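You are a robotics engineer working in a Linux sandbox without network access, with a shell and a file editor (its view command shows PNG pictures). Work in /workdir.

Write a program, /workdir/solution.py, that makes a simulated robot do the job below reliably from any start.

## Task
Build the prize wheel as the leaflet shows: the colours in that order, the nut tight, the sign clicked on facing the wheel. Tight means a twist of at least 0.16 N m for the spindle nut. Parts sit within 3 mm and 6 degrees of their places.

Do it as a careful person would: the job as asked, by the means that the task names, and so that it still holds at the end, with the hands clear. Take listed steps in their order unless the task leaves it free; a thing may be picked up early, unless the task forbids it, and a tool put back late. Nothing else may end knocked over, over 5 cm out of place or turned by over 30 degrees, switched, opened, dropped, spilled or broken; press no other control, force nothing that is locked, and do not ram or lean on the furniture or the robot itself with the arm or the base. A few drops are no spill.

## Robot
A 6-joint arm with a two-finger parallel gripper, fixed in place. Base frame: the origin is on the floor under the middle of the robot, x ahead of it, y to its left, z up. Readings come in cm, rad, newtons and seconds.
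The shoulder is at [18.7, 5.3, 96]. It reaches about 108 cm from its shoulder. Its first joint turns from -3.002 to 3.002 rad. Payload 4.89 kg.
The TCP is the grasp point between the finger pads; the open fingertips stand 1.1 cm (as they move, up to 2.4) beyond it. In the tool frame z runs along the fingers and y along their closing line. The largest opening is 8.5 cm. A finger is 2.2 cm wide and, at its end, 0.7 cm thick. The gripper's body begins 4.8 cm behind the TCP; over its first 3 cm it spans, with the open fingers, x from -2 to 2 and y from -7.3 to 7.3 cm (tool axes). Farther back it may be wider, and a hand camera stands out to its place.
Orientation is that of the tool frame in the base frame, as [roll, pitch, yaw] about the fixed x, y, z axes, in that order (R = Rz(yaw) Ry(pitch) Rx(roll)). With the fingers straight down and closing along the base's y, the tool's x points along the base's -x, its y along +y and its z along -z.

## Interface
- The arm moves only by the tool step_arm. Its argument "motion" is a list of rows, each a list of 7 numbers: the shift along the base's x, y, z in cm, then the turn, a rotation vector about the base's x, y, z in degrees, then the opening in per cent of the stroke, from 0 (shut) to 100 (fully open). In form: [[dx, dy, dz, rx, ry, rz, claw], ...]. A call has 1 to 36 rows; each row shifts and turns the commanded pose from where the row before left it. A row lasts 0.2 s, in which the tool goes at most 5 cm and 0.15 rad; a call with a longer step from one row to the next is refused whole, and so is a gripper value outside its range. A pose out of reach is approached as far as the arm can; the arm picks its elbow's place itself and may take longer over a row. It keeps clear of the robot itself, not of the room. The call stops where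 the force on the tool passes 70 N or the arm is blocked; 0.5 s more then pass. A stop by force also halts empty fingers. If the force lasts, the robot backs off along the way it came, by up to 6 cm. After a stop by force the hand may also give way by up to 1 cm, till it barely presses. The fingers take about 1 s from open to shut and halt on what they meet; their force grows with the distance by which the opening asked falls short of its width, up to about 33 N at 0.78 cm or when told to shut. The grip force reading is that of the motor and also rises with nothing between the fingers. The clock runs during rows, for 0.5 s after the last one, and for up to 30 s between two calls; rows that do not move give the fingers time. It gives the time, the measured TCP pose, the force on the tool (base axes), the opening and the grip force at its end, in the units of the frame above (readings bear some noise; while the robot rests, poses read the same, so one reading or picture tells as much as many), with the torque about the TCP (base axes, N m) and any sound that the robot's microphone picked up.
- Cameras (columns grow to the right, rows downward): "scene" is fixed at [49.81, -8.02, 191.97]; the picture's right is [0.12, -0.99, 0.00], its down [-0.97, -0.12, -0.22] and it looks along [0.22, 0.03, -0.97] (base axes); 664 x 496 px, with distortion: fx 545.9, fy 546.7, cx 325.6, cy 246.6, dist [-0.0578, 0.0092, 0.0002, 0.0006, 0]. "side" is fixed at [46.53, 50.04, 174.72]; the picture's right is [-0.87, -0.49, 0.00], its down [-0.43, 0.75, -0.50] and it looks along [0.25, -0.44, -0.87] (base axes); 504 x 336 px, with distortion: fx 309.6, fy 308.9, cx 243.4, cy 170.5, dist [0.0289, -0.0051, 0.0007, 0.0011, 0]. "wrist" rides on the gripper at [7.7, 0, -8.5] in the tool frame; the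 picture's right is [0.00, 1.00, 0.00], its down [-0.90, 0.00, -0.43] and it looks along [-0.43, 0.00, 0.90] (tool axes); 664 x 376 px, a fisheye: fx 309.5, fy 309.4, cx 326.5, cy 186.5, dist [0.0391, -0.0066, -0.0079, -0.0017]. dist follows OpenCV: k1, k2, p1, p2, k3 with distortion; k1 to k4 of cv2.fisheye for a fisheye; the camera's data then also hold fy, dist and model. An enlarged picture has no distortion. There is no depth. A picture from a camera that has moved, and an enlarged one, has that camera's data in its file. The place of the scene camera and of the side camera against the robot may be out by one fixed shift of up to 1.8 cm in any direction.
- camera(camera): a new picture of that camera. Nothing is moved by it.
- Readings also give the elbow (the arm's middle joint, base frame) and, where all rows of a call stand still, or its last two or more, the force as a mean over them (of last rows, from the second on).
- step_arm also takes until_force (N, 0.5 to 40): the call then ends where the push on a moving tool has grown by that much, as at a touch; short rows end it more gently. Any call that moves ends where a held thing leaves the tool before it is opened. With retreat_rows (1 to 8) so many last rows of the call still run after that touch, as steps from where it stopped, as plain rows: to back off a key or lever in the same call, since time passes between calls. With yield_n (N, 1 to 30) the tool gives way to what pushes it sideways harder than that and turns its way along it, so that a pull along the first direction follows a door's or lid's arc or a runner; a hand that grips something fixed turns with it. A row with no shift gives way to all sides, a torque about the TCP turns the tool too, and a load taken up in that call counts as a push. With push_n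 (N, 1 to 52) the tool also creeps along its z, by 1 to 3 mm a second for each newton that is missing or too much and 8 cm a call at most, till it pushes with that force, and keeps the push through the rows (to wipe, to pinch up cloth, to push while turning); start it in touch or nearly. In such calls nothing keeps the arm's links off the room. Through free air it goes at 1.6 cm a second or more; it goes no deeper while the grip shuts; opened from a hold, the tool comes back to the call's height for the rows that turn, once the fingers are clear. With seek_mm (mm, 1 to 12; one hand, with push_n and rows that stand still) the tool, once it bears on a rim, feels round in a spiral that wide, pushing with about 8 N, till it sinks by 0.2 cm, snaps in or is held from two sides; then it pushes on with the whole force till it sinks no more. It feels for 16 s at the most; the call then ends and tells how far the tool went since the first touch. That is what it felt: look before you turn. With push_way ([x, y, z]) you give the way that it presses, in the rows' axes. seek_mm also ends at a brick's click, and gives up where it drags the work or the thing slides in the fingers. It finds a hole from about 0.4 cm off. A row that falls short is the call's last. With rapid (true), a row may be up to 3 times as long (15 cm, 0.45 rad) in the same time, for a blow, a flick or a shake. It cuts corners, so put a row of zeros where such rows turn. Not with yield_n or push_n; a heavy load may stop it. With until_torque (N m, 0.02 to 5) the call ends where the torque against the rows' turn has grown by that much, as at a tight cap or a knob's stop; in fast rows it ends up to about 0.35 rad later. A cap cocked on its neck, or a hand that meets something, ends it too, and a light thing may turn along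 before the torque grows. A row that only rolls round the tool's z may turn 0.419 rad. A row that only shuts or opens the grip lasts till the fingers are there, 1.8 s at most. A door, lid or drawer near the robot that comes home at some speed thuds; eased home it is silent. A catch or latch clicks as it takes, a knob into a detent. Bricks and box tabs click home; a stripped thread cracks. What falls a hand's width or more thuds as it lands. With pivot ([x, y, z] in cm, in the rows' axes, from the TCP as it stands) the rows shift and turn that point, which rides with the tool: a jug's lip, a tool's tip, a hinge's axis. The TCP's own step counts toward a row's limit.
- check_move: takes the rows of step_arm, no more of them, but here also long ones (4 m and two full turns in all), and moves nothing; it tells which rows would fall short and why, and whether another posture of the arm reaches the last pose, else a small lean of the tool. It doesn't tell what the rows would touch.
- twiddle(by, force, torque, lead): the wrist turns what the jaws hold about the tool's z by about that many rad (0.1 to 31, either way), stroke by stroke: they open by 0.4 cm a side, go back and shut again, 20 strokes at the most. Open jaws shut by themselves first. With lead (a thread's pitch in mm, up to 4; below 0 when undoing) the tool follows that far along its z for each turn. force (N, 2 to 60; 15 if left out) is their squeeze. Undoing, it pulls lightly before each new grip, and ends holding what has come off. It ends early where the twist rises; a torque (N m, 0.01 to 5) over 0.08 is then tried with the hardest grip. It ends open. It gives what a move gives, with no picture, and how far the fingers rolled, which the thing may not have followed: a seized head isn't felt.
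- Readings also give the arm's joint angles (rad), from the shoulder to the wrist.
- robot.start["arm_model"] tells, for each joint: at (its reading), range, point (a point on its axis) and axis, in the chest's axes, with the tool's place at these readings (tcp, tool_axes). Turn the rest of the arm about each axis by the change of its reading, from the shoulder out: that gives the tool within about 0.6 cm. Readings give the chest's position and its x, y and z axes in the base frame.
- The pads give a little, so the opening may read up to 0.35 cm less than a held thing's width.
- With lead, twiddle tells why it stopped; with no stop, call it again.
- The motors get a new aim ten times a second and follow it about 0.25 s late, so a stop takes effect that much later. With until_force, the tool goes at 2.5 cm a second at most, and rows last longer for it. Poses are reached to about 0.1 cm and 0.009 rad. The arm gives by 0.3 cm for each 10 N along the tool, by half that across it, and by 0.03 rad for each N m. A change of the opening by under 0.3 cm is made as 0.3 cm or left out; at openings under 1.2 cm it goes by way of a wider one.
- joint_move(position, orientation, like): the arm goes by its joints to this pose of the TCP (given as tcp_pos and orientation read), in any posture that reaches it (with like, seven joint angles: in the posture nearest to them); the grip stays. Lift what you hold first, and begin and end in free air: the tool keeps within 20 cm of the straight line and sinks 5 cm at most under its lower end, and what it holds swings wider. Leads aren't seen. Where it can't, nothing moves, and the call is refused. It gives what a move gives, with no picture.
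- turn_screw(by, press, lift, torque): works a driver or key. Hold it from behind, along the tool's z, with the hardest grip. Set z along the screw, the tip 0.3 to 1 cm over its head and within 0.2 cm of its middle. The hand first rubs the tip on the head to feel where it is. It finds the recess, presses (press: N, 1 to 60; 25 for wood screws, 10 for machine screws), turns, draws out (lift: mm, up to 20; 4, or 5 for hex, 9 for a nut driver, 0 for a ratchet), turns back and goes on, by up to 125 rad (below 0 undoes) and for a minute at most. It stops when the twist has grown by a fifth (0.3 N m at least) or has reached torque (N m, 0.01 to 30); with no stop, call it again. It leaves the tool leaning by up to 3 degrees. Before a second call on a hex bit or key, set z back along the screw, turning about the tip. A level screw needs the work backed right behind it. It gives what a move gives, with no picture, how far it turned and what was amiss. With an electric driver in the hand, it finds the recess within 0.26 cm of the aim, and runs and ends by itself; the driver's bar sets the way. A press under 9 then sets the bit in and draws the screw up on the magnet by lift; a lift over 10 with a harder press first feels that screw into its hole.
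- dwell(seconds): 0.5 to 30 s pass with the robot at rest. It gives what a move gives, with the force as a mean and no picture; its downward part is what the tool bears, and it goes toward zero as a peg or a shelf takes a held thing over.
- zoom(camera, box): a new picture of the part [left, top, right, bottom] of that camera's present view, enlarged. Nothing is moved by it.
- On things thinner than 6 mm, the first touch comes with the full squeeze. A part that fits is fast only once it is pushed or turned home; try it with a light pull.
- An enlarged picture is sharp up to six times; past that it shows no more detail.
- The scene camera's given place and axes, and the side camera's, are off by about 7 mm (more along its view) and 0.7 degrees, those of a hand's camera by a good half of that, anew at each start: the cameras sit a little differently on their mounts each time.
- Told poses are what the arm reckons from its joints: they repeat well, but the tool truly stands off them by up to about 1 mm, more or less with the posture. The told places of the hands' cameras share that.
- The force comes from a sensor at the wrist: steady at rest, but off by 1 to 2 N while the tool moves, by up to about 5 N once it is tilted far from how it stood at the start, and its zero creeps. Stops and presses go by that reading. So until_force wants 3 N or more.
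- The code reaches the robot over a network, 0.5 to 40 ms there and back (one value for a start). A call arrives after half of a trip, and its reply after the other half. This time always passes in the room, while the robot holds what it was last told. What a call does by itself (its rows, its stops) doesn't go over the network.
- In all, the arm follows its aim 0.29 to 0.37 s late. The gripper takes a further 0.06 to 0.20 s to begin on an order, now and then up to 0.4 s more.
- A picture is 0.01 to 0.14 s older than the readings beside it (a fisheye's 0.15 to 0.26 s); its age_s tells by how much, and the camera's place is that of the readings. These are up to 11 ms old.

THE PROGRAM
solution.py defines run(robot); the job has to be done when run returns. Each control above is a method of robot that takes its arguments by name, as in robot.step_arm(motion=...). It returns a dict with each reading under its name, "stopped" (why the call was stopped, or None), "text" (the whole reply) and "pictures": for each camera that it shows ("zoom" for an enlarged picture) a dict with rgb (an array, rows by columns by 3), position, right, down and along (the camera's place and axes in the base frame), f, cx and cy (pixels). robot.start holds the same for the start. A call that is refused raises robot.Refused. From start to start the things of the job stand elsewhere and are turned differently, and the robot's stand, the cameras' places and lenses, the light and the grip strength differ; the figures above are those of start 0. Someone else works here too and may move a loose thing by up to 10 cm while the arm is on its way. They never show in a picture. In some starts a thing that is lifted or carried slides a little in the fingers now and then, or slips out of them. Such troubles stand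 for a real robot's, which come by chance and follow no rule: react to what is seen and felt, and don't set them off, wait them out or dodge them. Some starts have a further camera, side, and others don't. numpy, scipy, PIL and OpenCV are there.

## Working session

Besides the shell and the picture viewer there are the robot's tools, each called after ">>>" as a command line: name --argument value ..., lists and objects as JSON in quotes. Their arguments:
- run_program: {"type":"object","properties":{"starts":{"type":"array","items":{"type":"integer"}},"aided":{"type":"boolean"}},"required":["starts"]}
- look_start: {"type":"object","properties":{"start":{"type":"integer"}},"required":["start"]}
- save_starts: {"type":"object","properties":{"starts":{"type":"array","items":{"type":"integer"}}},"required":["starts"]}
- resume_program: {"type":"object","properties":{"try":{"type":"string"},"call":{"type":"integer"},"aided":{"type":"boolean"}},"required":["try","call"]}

Start 0 reads:
clock: 0.0
tcp_pos: [36.45, -38.41, 108.68]
orientation: [-3.142, 0.0, -3.142]
ft_force: [0.0, 0.0, 0.0]
torque: [0.0, 0.0, 0.0]
finger_gap: 8.51
finger_force: 0.1
joint angles: [-1.176, -0.038, 0.0, 1.752, 1.714, 1.571, -1.178]
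elbow: [5.99, 1.79, 138.49]
chest position: [-0.0, -0.0, 95.98]
chest axes: [[1.0, 0.0, 0.0], [0.0, 1.0, 0.0], [0.0, 0.0, 1.0]]
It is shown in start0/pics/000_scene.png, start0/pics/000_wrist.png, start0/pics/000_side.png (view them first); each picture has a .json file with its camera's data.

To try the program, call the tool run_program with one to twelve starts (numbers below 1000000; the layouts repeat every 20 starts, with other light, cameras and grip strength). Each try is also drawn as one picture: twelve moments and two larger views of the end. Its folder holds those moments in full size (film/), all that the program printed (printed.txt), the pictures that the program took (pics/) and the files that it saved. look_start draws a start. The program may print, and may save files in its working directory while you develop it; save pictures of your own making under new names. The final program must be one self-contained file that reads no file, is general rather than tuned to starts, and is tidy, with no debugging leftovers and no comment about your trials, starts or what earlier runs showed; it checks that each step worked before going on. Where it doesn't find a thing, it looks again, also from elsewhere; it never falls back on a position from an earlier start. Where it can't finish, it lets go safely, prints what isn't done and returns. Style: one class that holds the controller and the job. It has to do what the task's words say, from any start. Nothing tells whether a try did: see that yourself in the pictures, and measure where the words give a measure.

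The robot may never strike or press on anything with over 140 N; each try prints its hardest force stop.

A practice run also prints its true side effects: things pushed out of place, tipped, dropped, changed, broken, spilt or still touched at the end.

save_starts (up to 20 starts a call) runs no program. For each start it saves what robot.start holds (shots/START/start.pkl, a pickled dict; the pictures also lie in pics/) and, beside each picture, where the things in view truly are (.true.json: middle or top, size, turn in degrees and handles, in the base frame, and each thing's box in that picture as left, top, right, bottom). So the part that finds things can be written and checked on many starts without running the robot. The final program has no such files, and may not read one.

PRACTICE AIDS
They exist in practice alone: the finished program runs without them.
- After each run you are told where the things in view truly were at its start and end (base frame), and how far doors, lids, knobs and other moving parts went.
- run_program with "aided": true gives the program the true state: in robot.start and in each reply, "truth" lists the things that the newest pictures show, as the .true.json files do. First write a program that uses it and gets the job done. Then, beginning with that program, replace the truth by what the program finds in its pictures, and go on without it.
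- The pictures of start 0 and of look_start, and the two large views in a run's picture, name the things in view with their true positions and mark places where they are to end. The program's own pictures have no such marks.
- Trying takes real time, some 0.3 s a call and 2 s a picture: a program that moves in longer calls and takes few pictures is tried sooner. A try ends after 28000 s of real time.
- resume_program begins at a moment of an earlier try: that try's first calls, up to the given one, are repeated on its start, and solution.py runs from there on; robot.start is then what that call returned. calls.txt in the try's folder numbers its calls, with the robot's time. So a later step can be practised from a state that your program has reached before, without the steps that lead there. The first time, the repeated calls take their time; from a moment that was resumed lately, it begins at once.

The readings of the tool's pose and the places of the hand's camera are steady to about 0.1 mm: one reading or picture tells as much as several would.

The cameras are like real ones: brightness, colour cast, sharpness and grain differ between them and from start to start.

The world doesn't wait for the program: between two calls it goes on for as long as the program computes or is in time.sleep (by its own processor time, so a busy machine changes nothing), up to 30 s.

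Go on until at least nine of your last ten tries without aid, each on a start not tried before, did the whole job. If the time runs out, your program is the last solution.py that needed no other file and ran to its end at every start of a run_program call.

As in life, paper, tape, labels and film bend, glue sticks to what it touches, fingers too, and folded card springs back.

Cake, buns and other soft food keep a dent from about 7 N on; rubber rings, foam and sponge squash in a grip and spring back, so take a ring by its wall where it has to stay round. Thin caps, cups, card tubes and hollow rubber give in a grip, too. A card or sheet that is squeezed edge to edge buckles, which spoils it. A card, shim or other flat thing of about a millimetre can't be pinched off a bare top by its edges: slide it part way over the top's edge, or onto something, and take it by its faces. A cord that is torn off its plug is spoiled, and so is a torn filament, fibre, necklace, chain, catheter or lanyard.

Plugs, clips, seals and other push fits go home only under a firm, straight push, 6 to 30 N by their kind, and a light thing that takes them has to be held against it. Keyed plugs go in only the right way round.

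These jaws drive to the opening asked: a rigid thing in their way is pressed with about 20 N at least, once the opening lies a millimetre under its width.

```bash
cd /workdir; ls -laR . | head -50; cat start0/pics/*.json; nproc; free -g; python3 -V
```

```text
.:
total 16
drwxr-xr-x  4 agent agent 4096 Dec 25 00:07 .
drwxr-xr-x 22 root  root  4096 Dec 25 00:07 ..
drwxr-xr-x  2 agent agent 4096 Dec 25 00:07 pics
drwxr-xr-x  3 agent agent 4096 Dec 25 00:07 start0

./pics:
total 8
drwxr-xr-x 2 agent agent 4096 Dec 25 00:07 .
drwxr-xr-x 4 agent agent 4096 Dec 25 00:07 ..

./start0:
total 12
drwxr-xr-x 3 agent agent 4096 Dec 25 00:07 .
drwxr-xr-x 4 agent agent 4096 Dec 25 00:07 ..
drwxr-xr-x 2 agent agent 4096 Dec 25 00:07 pics

./start0/pics:
total 1148
drwxr-xr-x 2 agent agent   4096 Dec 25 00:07 .
drwxr-xr-x 3 agent agent   4096 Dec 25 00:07 ..
-rw-r--r-- 1 agent agent    273 Jan  1  1970 000_scene.json
-rw-r--r-- 1 agent agent 475624 Jan  1  1970 000_scene.png
-rw-r--r-- 1 agent agent    274 Jan  1  1970 000_side.json
-rw-r--r-- 1 agent agent 285420 Jan  1  1970 000_side.png
-rw-r--r-- 1 agent agent    273 Jan  1  1970 000_wrist.json
-rw-r--r-- 1 agent agent 388470 Jan  1  1970 000_wrist.png
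{"position": [49.81, -8.02, 191.97], "right": [0.1243, -0.9922, 0.0], "down": [-0.967, -0.1212, -0.2241], "along": [0.2223, 0.0279, -0.9746], "f": 545.9, "cx": 325.6, "cy": 246.6, "fy": 546.7, "dist": [-0.0578, 0.0092, 0.0002, 0.0006, 0], "model": "radial", "age_s": 0.045}{"position": [46.53, 50.04, 174.72], "right": [-0.8699, -0.4932, 0.0], "down": [-0.427, 0.7532, -0.5004], "along": [0.2468, -0.4353, -0.8658], "f": 309.6, "cx": 243.4, "cy": 170.5, "fy": 308.9, "dist": [0.0289, -0.0051, 0.0007, 0.0011, 0], "model": "radial", "age_s": 0.026}{"position": [28.81, -38.4, 117.08], "right": [0.0016, 1.0, -0.0009], "down": [0.9035, -0.0011, 0.4285], "along": [0.4285, -0.0015, -0.9035], "f": 309.5, "cx": 326.5, "cy": 186.5, "fy": 309.4, "dist": [0.0391, -0.0066, -0.0079, -0.0017], "model": "fisheye", "age_s": 0.205}2
               total        used        free      shared  buff/cache   available
Mem:               3           0           3           0           0           3
Swap:              0           0           0
Python 3.13.15
```

View /workdir/start0/pics/000_scene.png

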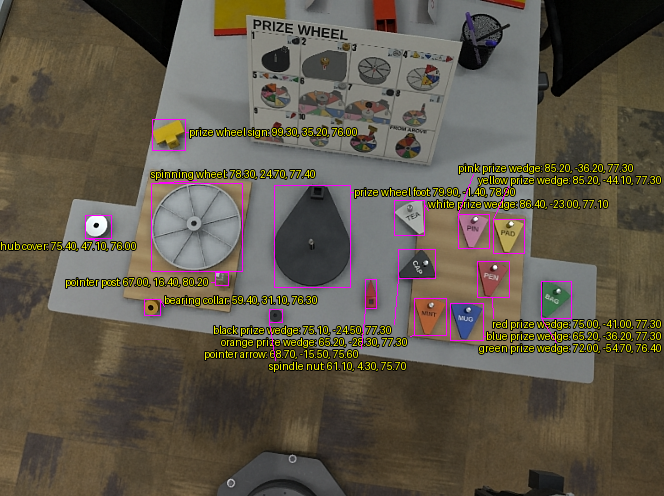

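View /workdir/start0/pics/000_wrist.png

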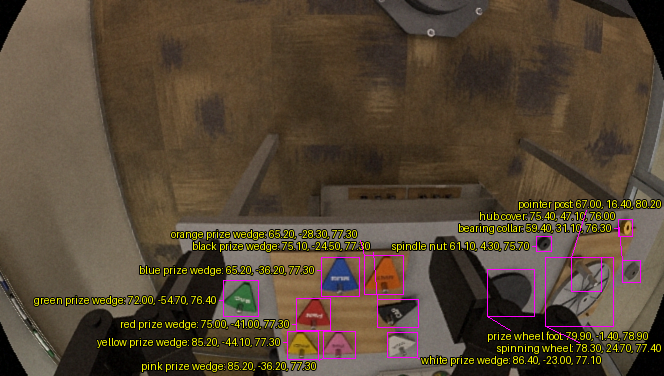

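View /workdir/start0/pics/000_side.png

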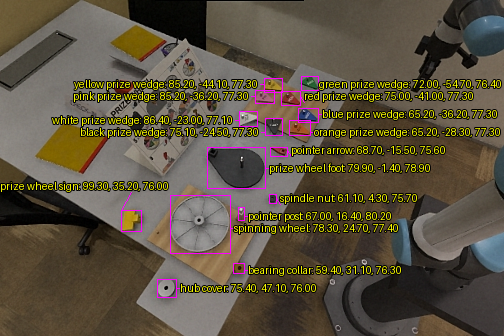

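>>> save_starts --starts '[0,1,2,3,4,5,6,7,8,9,10,11,12,13,14,15,16,17,18,19]'

```text
shots/0: start.pkl, pics/000_scene.true.json, pics/000_wrist.true.json, pics/000_side.true.json
shots/1: start.pkl, pics/000_scene.true.json, pics/000_wrist.true.json, pics/000_side.true.json
shots/2: start.pkl, pics/000_scene.true.json, pics/000_wrist.true.json, pics/000_side.true.json
shots/3: start.pkl, pics/000_scene.true.json, pics/000_wrist.true.json, pics/000_side.true.json
shots/4: start.pkl, pics/000_scene.true.json, pics/000_wrist.true.json, pics/000_side.true.json
shots/5: start.pkl, pics/000_scene.true.json, pics/000_wrist.true.json, pics/000_side.true.json
shots/6: start.pkl, pics/000_scene.true.json, pics/000_wrist.true.json, pics/000_side.true.json
shots/7: start.pkl, pics/000_scene.true.json, pics/000_wrist.true.json, pics/000_side.true.json
shots/8: start.pkl, pics/000_scene.true.json, pics/000_wrist.true.json, pics/000_side.true.json
shots/9: start.pkl, pics/000_scene.true.json, pics/000_wrist.true.json, pics/000_side.true.json
shots/10: start.pkl, pics/000_scene.true.json, pics/000_wrist.true.json, pics/000_side.true.json
shots/11: start.pkl, pics/000_scene.true.json, pics/000_wrist.true.json, pics/000_side.true.json
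shots/12: start.pkl, pics/000_scene.true.json, pics/000_wrist.true.json, pics/000_side.true.json
shots/13: start.pkl, pics/000_scene.true.json, pics/000_wrist.true.json, pics/000_side.true.json
shots/14: start.pkl, pics/000_scene.true.json, pics/000_wrist.true.json, pics/000_side.true.json
shots/15: start.pkl, pics/000_scene.true.json, pics/000_wrist.true.json, pics/000_side.true.json
shots/16: start.pkl, pics/000_scene.true.json, pics/000_wrist.true.json, pics/000_side.true.json
shots/17: start.pkl, pics/000_scene.true.json, pics/000_wrist.true.json, pics/000_side.true.json
shots/18: start.pkl, pics/000_scene.true.json, pics/000_wrist.true.json, pics/000_side.true.json
shots/19: start.pkl, pics/000_scene.true.json, pics/000_wrist.true.json, pics/000_side.true.json
```

```bash
cd /workdir; cat > solution.py <<'E'
import pickle
def run(robot):
    print({k:v for k,v in robot.start.items() if k!='pictures'})
    for box in ([235,5,475,175],[245,30,355,112],[345,35,465,125],[240,85,350,165],[335,90,445,170],[260,175,370,295],[140,170,260,290],[385,190,535,345],[140,105,200,165],[70,200,125,250],[130,260,240,325],[255,270,395,330]):
        r=robot.zoom(camera='scene',box=box)
        print(r['text'])
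        print({k:(v.shape if k=='rgb' else v) for k,v in r['pictures']['zoom'].items()})
E
```

```text
(no output)
```

>>> run_program --starts '[0]' --aided true

```text
start 0: the program ran to its end; ended at 0 s after 12 calls; force stops 0; side effects: none; picture: runs/002_start0/film.png
truly, at the start (base frame, cm): prize wheel foot middle [79.9, -1.4, 78.9], turned -88.0 degrees; bearing collar middle [59.4, 31.1, 76.3], turned -130.0 degrees; spinning wheel middle [78.3, 24.7, 77.4], turned -90.0 degrees; red prize wedge middle [75.0, -41.0, 77.3], turned -96.0 degrees; white prize wedge middle [86.4, -23.0, 77.1], turned -59.0 degrees; blue prize wedge middle [65.2, -36.2, 77.3], turned -90.0 degrees; yellow prize wedge middle [85.2, -44.1, 77.3], turned -90.0 degrees; green prize wedge middle [72.0, -54.7, 76.4], turned -111.0 degrees; pink prize wedge middle [85.2, -36.2, 77.3], turned -90.0 degrees; black prize wedge middle [75.1, -24.5, 77.3], turned -148.0 degrees; orange prize wedge middle [65.2, -28.3, 77.3], turned -90.0 degrees; hub cover middle [75.4, 47.1, 76.0], turned 43.0 degrees; pointer post middle [67.0, 16.4, 80.2], turned -90.0 degrees; pointer arrow middle [68.7, -15.5, 75.6], turned 98.0 degrees; spindle nut middle [61.1, 4.3, 75.7], turned -71.0 degrees; prize wheel sign middle [99.3, 35.2, 76.0], turned 123.0 degrees
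truly, at the end (base frame, cm): prize wheel foot middle [79.9, -1.4, 78.9], turned -88.0 degrees; bearing collar middle [59.4, 31.1, 76.3], turned -130.0 degrees; spinning wheel middle [78.3, 24.7, 77.4], turned -90.0 degrees; red prize wedge middle [75.0, -41.0, 77.3], turned -96.0 degrees; white prize wedge middle [86.4, -23.0, 77.1], turned -59.0 degrees; blue prize wedge middle [65.2, -36.2, 77.3], turned -90.0 degrees; yellow prize wedge middle [85.2, -44.1, 77.3], turned -90.0 degrees; green prize wedge middle [72.0, -54.7, 76.4], turned -111.0 degrees; pink prize wedge middle [85.2, -36.2, 77.3], turned -90.0 degrees; black prize wedge middle [75.1, -24.5, 77.3], turned -148.0 degrees; orange prize wedge middle [65.2, -28.3, 77.3], turned -90.0 degrees; hub cover middle [75.4, 47.1, 76.0], turned 43.0 degrees; pointer post middle [67.0, 16.4, 80.2], turned -90.0 degrees; pointer arrow middle [68.7, -15.5, 75.6], turned 98.0 degrees; spindle nut middle [61.1, 4.3, 75.7], turned -71.0 degrees; prize wheel sign middle [99.3, 35.2, 76.0], turned 123.0 degrees
 3274.0, 'cx': 516.8, 'cy': 980.8, 'age_s': 0.045, 'rgb': (498, 664, 3)}
5.99 times; it has an f, cx and cy of its own
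{'position': array([ 49.81,  -8.02, 191.97]), 'right': array([ 0.1243, -0.9922,  0.    ]), 'down': array([-0.967 , -0.1212, -0.2241]), 'along': array([ 0.2223,  0.0279, -0.9746]), 'f': 3271.4, 'cx': -56.5, 'cy': 950.5, 'age_s': 0.031, 'rgb': (498, 664, 3)}
4.15 times; it has an f, cx and cy of its own
{'position': array([ 49.81,  -8.02, 191.97]), 'right': array([ 0.1243, -0.9922,  0.    ]), 'down': array([-0.967 , -0.1212, -0.2241]), 'along': array([ 0.2223,  0.0279, -0.9746]), 'f': 2266.1, 'cx': 376.1, 'cy': 297.2, 'age_s': 0.051, 'rgb': (498, 664, 3)}
4.13 times; it has an f, cx and cy of its own
{'position': array([ 49.81,  -8.02, 191.97]), 'right': array([ 0.1243, -0.9922,  0.    ]), 'down': array([-0.967 , -0.1212, -0.2241]), 'along': array([ 0.2223,  0.0279, -0.9746]), 'f': 2251.9, 'cx': 853.4, 'cy': 318.0, 'age_s': 0.038, 'rgb': (498, 664, 3)}
3.19 times; it has an f, cx and cy of its own
{'position': array([ 49.81,  -8.02, 191.97]), 'right': array([ 0.1243, -0.9922,  0.    ]), 'down': array([-0.967 , -0.1212, -0.2241]), 'along': array([ 0.2223,  0.0279, -0.9746]), 'f': 1740.5, 'cx': -99.9, 'cy': 181.7, 'age_s': 0.034, 'rgb': (498, 664, 3)}
8.15 times; it has an f, cx and cy of its own
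{'position': array([ 49.81,  -8.02, 191.97]), 'right': array([ 0.1243, -0.9922,  0.    ]), 'down': array([-0.967 , -0.1212, -0.2241]), 'along': array([ 0.2223,  0.0279, -0.9746]), 'f': 4450.5, 'cx': 1611.9, 'cy': 1165.3, 'age_s': 0.031, 'rgb': (498, 664, 3)}
9.85 times; it has an f, cx and cy of its own
{'position': array([ 49.81,  -8.02, 191.97]), 'right': array([ 0.1243, -0.9922,  0.    ]), 'down': array([-0.967 , -0.1212, -0.2241]), 'along': array([ 0.2223,  0.0279, -0.9746]), 'f': 5376.4, 'cx': 2604.3, 'cy': 464.5, 'age_s': 0.051, 'rgb': (498, 664, 3)}
5.95 times; it has an f, cx and cy of its own
{'position': array([ 49.81,  -8.02, 191.97]), 'right': array([ 0.1243, -0.9922,  0.    ]), 'down': array([-0.967 , -0.1212, -0.2241]), 'along': array([ 0.2223,  0.0279, -0.9746]), 'f': 3246.6, 'cx': 1174.0, 'cy': -25.8, 'age_s': 0.037, 'rgb': (498, 664, 3)}
4.73 times; it has an f, cx and cy of its own
{'position': array([ 49.81,  -8.02, 191.97]), 'right': array([ 0.1243, -0.9922,  0.    ]), 'down': array([-0.967 , -0.1212, -0.2241]), 'along': array([ 0.2223,  0.0279, -0.9746]), 'f': 2584.7, 'cx': 334.9, 'cy': -3.9, 'age_s': 0.024, 'rgb': (498, 664, 3)}
```

```bash
cd /workdir; ls -R runs | head -80; head -c 9000 runs/002_start0/printed.txt; cat shots/0/pics/000_scene.true.json
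```

```text
runs:
002_start0

runs/002_start0:
calls.txt
film
film.png
pics
printed.txt
solution.py

runs/002_start0/film:
00_0s.png
01_0s.png
02_0s.png
03_0s.png
04_0s.png
05_0s.png
06_0s.png
07_0s.png
08_0s.png
09_0s.png
10_0s.png
11_0s.png

runs/002_start0/pics:
000_scene.json
000_scene.png
000_side.json
000_side.png
000_wrist.json
000_wrist.png
001_zoom.json
001_zoom.png
002_zoom.json
002_zoom.png
003_zoom.json
003_zoom.png
004_zoom.json
004_zoom.png
005_zoom.json
005_zoom.png
006_zoom.json
006_zoom.png
007_zoom.json
007_zoom.png
008_zoom.json
008_zoom.png
009_zoom.json
009_zoom.png
010_zoom.json
010_zoom.png
011_zoom.json
011_zoom.png
012_zoom.json
012_zoom.png
{'stopped': None, 'text': 'clock: 0.0\ntcp_pos: [36.45, -38.41, 108.68]\norientation: [-3.142, 0.0, -3.142]\nft_force: [0.0, 0.0, 0.0]\ntorque: [0.0, 0.0, 0.0]\nfinger_gap: 8.51\nfinger_force: 0.1\njoint angles: [-1.176, -0.038, 0.0, 1.752, 1.714, 1.571, -1.178]\nelbow: [5.99, 1.79, 138.49]\nchest position: [-0.0, -0.0, 95.98]\nchest axes: [[1.0, 0.0, 0.0], [0.0, 1.0, 0.0], [0.0, 0.0, 1.0]]', 'clock': 0.0, 'tcp_pos': [36.45, -38.41, 108.68], 'orientation': [-3.142, 0.0, -3.142], 'ft_force': [0.0, 0.0, 0.0], 'torque': [0.0, 0.0, 0.0], 'finger_gap': 8.51, 'finger_force': 0.1, 'joint angles': [-1.176, -0.038, 0.0, 1.752, 1.714, 1.571, -1.178], 'elbow': [5.99, 1.79, 138.49], 'chest position': [-0.0, -0.0, 95.98], 'chest axes': [[1.0, 0.0, 0.0], [0.0, 1.0, 0.0], [0.0, 0.0, 1.0]], 'truth': [{'name': 'prize wheel foot', 'centre': [79.9, -1.4, 78.9], 'size': [17.0, 22.8, 7.8], 'yaw': -88.0, 'tilt': 0, 'foot_top_z': [75.0, 82.8]}, {'name': 'bearing collar', 'centre': [59.4, 31.1, 76.3], 'size': [3.2, 3.2, 1.6], 'yaw': -130.0, 'tilt': 21, 'foot_top_z': [74.8, 77.9]}, {'name': 'spinning wheel', 'centre': [78.3, 24.7, 77.4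], 'size': [20.0, 20.0, 3.0], 'yaw': -90.0, 'tilt': 0, 'foot_top_z': [75.9, 78.9]}, {'name': 'red prize wedge', 'centre': [75.0, -41.0, 77.3], 'size': [6.9, 7.6, 2.8], 'yaw': -96.0, 'tilt': 0, 'foot_top_z': [75.9, 78.7]}, {'name': 'white prize wedge', 'centre': [86.4, -23.0, 77.1], 'size': [6.9, 7.6, 2.8], 'yaw': -59.0, 'tilt': 10, 'foot_top_z': [74.9, 79.3]}, {'name': 'blue prize wedge', 'centre': [65.2, -36.2, 77.3], 'size': [6.9, 7.6, 2.8], 'yaw': -90.0, 'tilt': 0, 'foot_top_z': [75.9, 78.7]}, {'name': 'yellow prize wedge', 'centre': [85.2, -44.1, 77.3], 'size': [6.9, 7.6, 2.8], 'yaw': -90.0, 'tilt': 0, 'foot_top_z': [75.9, 78.7]}, {'name': 'green prize wedge', 'centre': [72.0, -54.7, 76.4], 'size': [6.9, 7.6, 2.8], 'yaw': -111.0, 'tilt': 0, 'foot_top_z': [75.0, 77.8]}, {'name': 'pink prize wedge', 'centre': [85.2, -36.2, 77.3], 'size': [6.9, 7.6, 2.8], 'yaw': -90.0, 'tilt': 0, 'foot_top_z': [75.9, 78.7]}, {'name': 'black prize wedge', 'centre': [75.1, -24.5, 77.3], 'size': [6.9, 7.6, 2.8], 'yaw': -148.0, 'tilt': 0, 'foot_top_z': [75.9, 78.7]}, {'name': 'orange prize wedge', 'centre': [65.2, -28.3, 77.3], 'size': [6.9, 7.6, 2.8], 'yaw': -90.0, 'tilt': 0, 'foot_top_z': [75.9, 78.7]}, {'name': 'hub cover', 'centre': [75.4, 47.1, 76.0], 'size': [5.0, 5.0, 2.0], 'yaw': 43.0, 'tilt': 0, 'foot_top_z': [75.0, 77.0]}, {'name': 'pointer post', 'centre': [67.0, 16.4, 80.2], 'size': [1.6, 1.6, 8.6], 'yaw': -90.0, 'tilt': 0, 'foot_top_z': [75.9, 84.5]}, {'name': 'pointer arrow', 'centre': [68.7, -15.5, 75.6], 'size': [2.5, 6.4, 1.2], 'yaw': 98.0, 'tilt': 0, 'foot_top_z': [75.0, 76.2]}, {'name': 'spindle nut', 'centre': [61.1, 4.3, 75.7], 'size': [2.8, 2.8, 1.5], 'yaw': -71.0, 'tilt': 0, 'foot_top_z': [75.0, 76.5]}, {'name': 'prize wheel sign', 'centre': [99.3, 35.2, 76.0], 'size':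 [7.0, 2.5, 6.0], 'yaw': 123.0, 'tilt': 103, 'foot_top_z': [74.1, 77.8]}], 'arm_model': {'at': [-1.17705, -0.0391, 0.0, 1.75231, 1.71304, 1.5708, -1.17722], 'range': [[-2.96706, 2.96706], [-1.65806, 1.95477], [0.0, 0.0], [0.03491, 2.86234], [-1.15192, 4.76475], [-2.96706, 2.96706], [-3.05433, 3.05433]], 'point': [[6.0, 0.0, 0.0], [18.74, 5.3, 0.0], [18.74, 5.3, 0.0], [6.01, 1.8, 42.47], [20.9, -34.03, 36.9], [32.63, -29.16, 36.9], [36.46, -38.39, 26.9]], 'axis': [[0.0, 0.0, 1.0], [0.9235, 0.3837, 0.0], [0.0, 0.0, 0.0], [0.9235, 0.3837, 0.0], [-0.9235, -0.3837, 0.0], [-0.3837, 0.9235, 0.0002], [-0.0001, 0.0001, -1.0]], 'slides': [False, False, False, False, False, False, False], 'tcp': [36.46, -38.39, 12.7], 'tool_axes': [[-1.0, -0.0003, 0.0001], [-0.0003, 1.0, 0.0001], [-0.0001, 0.0001, -1.0]]}}
2.73 times; it has an f, cx and cy of its own
{'position': array([ 49.81,  -8.02, 191.97]), 'right': array([ 0.1243, -0.9922,  0.    ]), 'down': array([-0.967 , -0.1212, -0.2241]), 'along': array([ 0.2223,  0.0279, -0.9746]), 'f': 1488.7, 'cx': 250.5, 'cy': 680.6, 'age_s': 0.042, 'rgb': (498, 664, 3)}
5.95 times; it has an f, cx and cy of its own
{'position': array([ 49.81,  -8.02, 191.97]), 'right': array([ 0.1243, -0.9922,  0.    ]), 'down': array([-0.967 , -0.1212, -0.2241]), 'along': array([ 0.2223,  0.0279, -0.9746]), 'f': 3246.6, 'cx': 486.3, 'cy': 1300.1, 'age_s': 0.028, 'rgb': (498, 664, 3)}
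5.41 times; it has an f, cx and cy of its own
{'position': array([ 49.81,  -8.02, 191.97]), 'right': array([ 0.1243, -0.9922,  0.    ]), 'down': array([-0.967 , -0.1212, -0.2241]), 'along': array([ 0.2223,  0.0279, -0.9746]), 'f': 2950.6, 'cx': -101.7, 'cy': 1155.9, 'age_s': 0.025, 'rgb': (498, 664, 3)}
6.00 times; it has an f, cx and cy of its own
{'position': array([ 49.81,  -8.02, 191.97]), 'right': array([ 0.1243, -0.9922,  0.    ]), 'down': array([-0.967 , -0.1212, -0.2241]), 'along': array([ 0.2223,  0.0279, -0.9746]), 'f': 3274.0, 'cx': 516.8, 'cy': 980.8, 'age_s': 0.045, 'rgb': (498, 664, 3)}
5.99 times; it has an f, cx and cy of its own
{'position': array([ 49.81,  -8.02, 191.97]), 'right': array([ 0.1243, -0.9922,  0.    ]), 'down': array([-0.967 , -0.1212, -0.2241]), 'along': array([ 0.2223,  0.0279, -0.9746]), 'f': 3271.4, 'cx': -56.5, 'cy': 950.5, 'age_s': 0.031, 'rgb': (498, 664, 3)}
4.15 times; it has an f, cx and cy of its own
{'position': array([ 49.81,  -8.02, 191.97]), 'right': array([ 0.1243, -0.9922,  0.    ]), 'down': array([-0.967 , -0.1212, -0.2241]), 'along': array([ 0.2223,  0.0279, -0.9746]), 'f': 2266.1, 'cx': 376.1, 'cy': 297.2, 'age_s': 0.051, 'rgb': (498, 664, 3)}
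4.13 times; it has an f, cx and cy of its own
{'position': array([ 49.81,  -8.02, 191.97]), 'right': array([ 0.1243, -0.9922,  0.    ]), 'down': array([-0.967 , -0.1212, -0.2241]), 'along': array([ 0.2223,  0.0279, -0.9746]), 'f': 2251.9, 'cx': 853.4, 'cy': 318.0, 'age_s': 0.038, 'rgb': (498, 664, 3)}
3.19 times; it has an f, cx and cy of its own
{'position': array([ 49.81,  -8.02, 191.97]), 'right': array([ 0.1243, -0.9922,  0.    ]), 'down': array([-0.967 , -0.1212, -0.2241]), 'along': array([ 0.2223,  0.0279, -0.9746]), 'f': 1740.5, 'cx': -99.9, 'cy': 181.7, 'age_s': 0.034, 'rgb': (498, 664, 3)}
8.15 times; it has an f, cx and cy of its own
{'position': array([ 49.81,  -8.02, 191.97]), 'right': array([ 0.1243, -0.9922,  0.    ]), 'down': array([-0.967 , -0.1212, -0.2241]), 'along': array([ 0.2223,  0.0279, -0.9746]), 'f': 4450.5, 'cx': 1611.9, 'cy': 1165.3, 'age_s': 0.031, 'rgb': (498, 664, 3)}
9.85 times; it has an f, cx and cy of its own
{'position': array([ 49.81,  -8.02, 191.97]), 'right': array([ 0.1243, -0.9922,  0.    ]), 'down': array([-0.967 , -0.1212, -0.2241]), 'along': array([ 0.2223,  0.0279, -0.9746]), 'f': 5376.4, 'cx': 2604.3, 'cy': 464.5, 'age_s': 0.051, 'rgb': (498, 664, 3)}
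5.95 times; it has an f, cx and cy of its own
{'position': array([ 49.81,  -8.02, 191.97]), 'right': array([ 0.1243, -0.9922,  0.    ]), 'down': array([-0.967 , -0.1212, -0.2241]), 'along': array([ 0.2223,  0.0279, -0.9746]), 'f': 3246.6, 'cx': 1174.0, 'cy': -25.8, 'age_s': 0.037, 'rgb': (498, 664, 3)}
4.73 times; it has an f, cx and cy of its own
{'position': array([ 49.81,  -8.02, 191.97]), 'right': array([ 0.1243, -0.9922,  0.    ]), 'down': array([-0.967 , -0.1212, -0.2241]), 'along': array([ 0.2223,  0.0279, -0.9746]), 'f': 2584.7, 'cx': 334.9, 'cy': -3.9, 'age_s': 0.024, 'rgb': (498, 664, 3)}
{"time_s": 0.0, "things": [{"name": "prize wheel foot", "centre": [79.9, -1.4, 78.9], "size": [17.0, 22.8, 7.8], "yaw": -88.0, "tilt": 0, "foot_top_z": [75.0, 82.8], "box": [274, 185, 350, 287]}, {"name": "bearing collar", "centre": [59.4, 31.1, 76.3], "size": [3.2, 3.2, 1.6], "yaw": -130.0, "tilt": 21, "foot_top_z": [74.8, 77.9], "box": [144, 299, 160, 315]}, {"name": "spinning wheel", "centre": [78.3, 24.7, 77.4], "size": [20.0, 20.0, 3.0], "yaw": -90.0, "tilt": 0, "foot_top_z": [75.9, 78.9], "box": [151, 183, 242, 271]}, {"name": "red prize wedge", "centre": [75.0, -41.0, 77.3], "size": [6.9, 7.6, 2.8], "yaw": -96.0, "tilt": 0, "foot_top_z": [75.9, 78.7], "box": [477, 261, 509, 297]}, {"name": "white prize wedge", "centre": [86.4, -23.0, 77.1], "size": [6.9, 7.6, 2.8], "yaw": -59.0, "tilt": 10, "foot_top_z": [74.9, 79.3], "box": [394, 200, 424, 235]}, {"name": "blue prize wedge", "centre": [65.2, -36.2, 77.3], "size": [6.9, 7.6, 2.8], "yaw": -90.0, "tilt": 0, "foot_top_z": [75.9, 78.7], "box": [450, 303, 483, 340]}, {"name": "yellow prize wedge", "centre": [85.2, -44.1, 77.3], "size": [6.9, 7.6, 2.8], "yaw": -90.0, "tilt": 0, "foot_top_z": [75.9, 78.7], "box": [493, 219, 524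, 253]}, {"name": "green prize wedge", "centre": [72.0, -54.7, 76.4], "size": [6.9, 7.6, 2.8], "yaw": -111.0, "tilt": 0, "foot_top_z": [75.0, 77.8], "box": [541, 281, 571, 318]}, {"name": "pink prize wedge", "centre": [85.2, -36.2, 77.3], "size": [6.9, 7.6, 2.8], "yaw": -90.0, "tilt": 0, "foot_top_z": [75.9, 78.7], "box": [458, 214, 489, 248]}, {"name": "black prize wedge", "centre": [75.1, -24.5, 77.3], "size": [6.9, 7.6, 2.8], "yaw": -148.0, "tilt": 0, "foot_top_z": [75.9, 78.7], "box": [398, 249, 435, 278]}, {"name": "orange prize wedge", "centre": [65.2, -28.3, 77.3], "size": [6.9, 7.6, 2.8], "yaw": -90.0, "tilt": 0, "foot_top_z": [75.9, 78.7], "box": [414, 298, 446, 335]}, {"name": "hub cover", "centre": [75.4, 47.1, 76.0], "size": [5.0, 5.0, 2.0], "yaw": 43.0, "tilt": 0, "foot_top_z": [75.0, 77.0], "box": [85, 215, 111, 238]}, {"name": "pointer post", "centre": [67.0, 16.4, 80.2], "size": [1.6, 1.6, 8.6], "yaw": -90.0, "tilt": 0, "foot_top_z": [75.9, 84.5], "box": [215, 272, 228, 285]}, {"name": "pointer arrow", "centre": [68.7, -15.5, 75.6], "size": [2.5, 6.4, 1.2], "yaw": 98.0, "tilt": 0, "foot_top_z": [75.0, 76.2], "box": [365, 279, 376, 308]}, {"name": "spindle nut", "centre": [61.1, 4.3, 75.7], "size": [2.8, 2.8, 1.5], "yaw": -71.0, "tilt": 0, "foot_top_z": [75.0, 76.5], "box": [269, 309, 282, 322]}, {"name": "prize wheel sign", "centre": [99.3, 35.2, 76.0], "size": [7.0, 2.5, 6.0], "yaw": 123.0, "tilt": 103, "foot_top_z": [74.1, 77.8], "box": [152, 119, 185, 150]}]}
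```

View /workdir/runs/002_start0/pics/001_zoom.png

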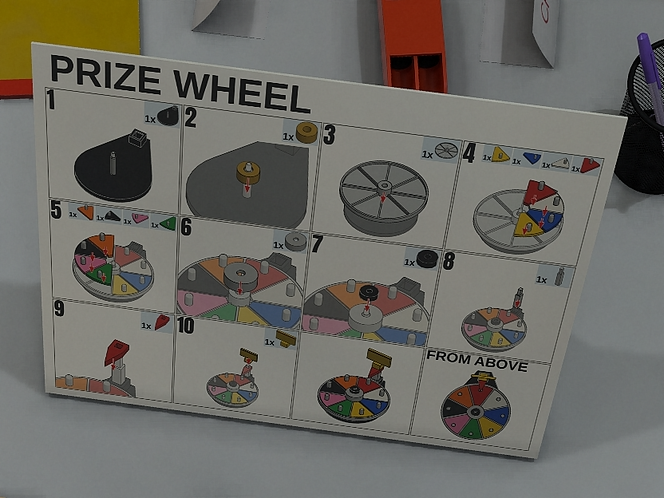

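```bash
cd /workdir; mkdir -p v; cat > mont.py <<'E'
import sys, cv2, numpy as np
def mont(files, out, cols=2, scale=1.0):
    ims=[cv2.imread(f) if isinstance(f,str) else f for f in files]
    ims=[cv2.resize(i,None,fx=scale,fy=scale,interpolation=cv2.INTER_AREA if scale<1 else cv2.INTER_CUBIC) for i in ims]
    h=max(i.shape[0] for i in ims); w=max(i.shape[1] for i in ims)
    rows=(len(ims)+cols-1)//cols
    M=np.zeros((rows*h,cols*w,3),np.uint8)
    for k,i in enumerate(ims):
        M[k//cols*h:k//cols*h+i.shape[0],k%cols*w:k%cols*w+i.shape[1]]=i
    cv2.imwrite(out,M)
if __name__=='__main__':
    mont(sys.argv[4:],sys.argv[1],int(sys.argv[2]),float(sys.argv[3]))
E
python3 mont.py v/a.png 2 1.2 runs/002_start0/pics/00[2-5]_zoom.png; python3 mont.py v/b.png 3 0.9 runs/002_start0/pics/00[6-9]_zoom.png runs/002_start0/pics/01[12]_zoom.png
```

```text
(no output)
```

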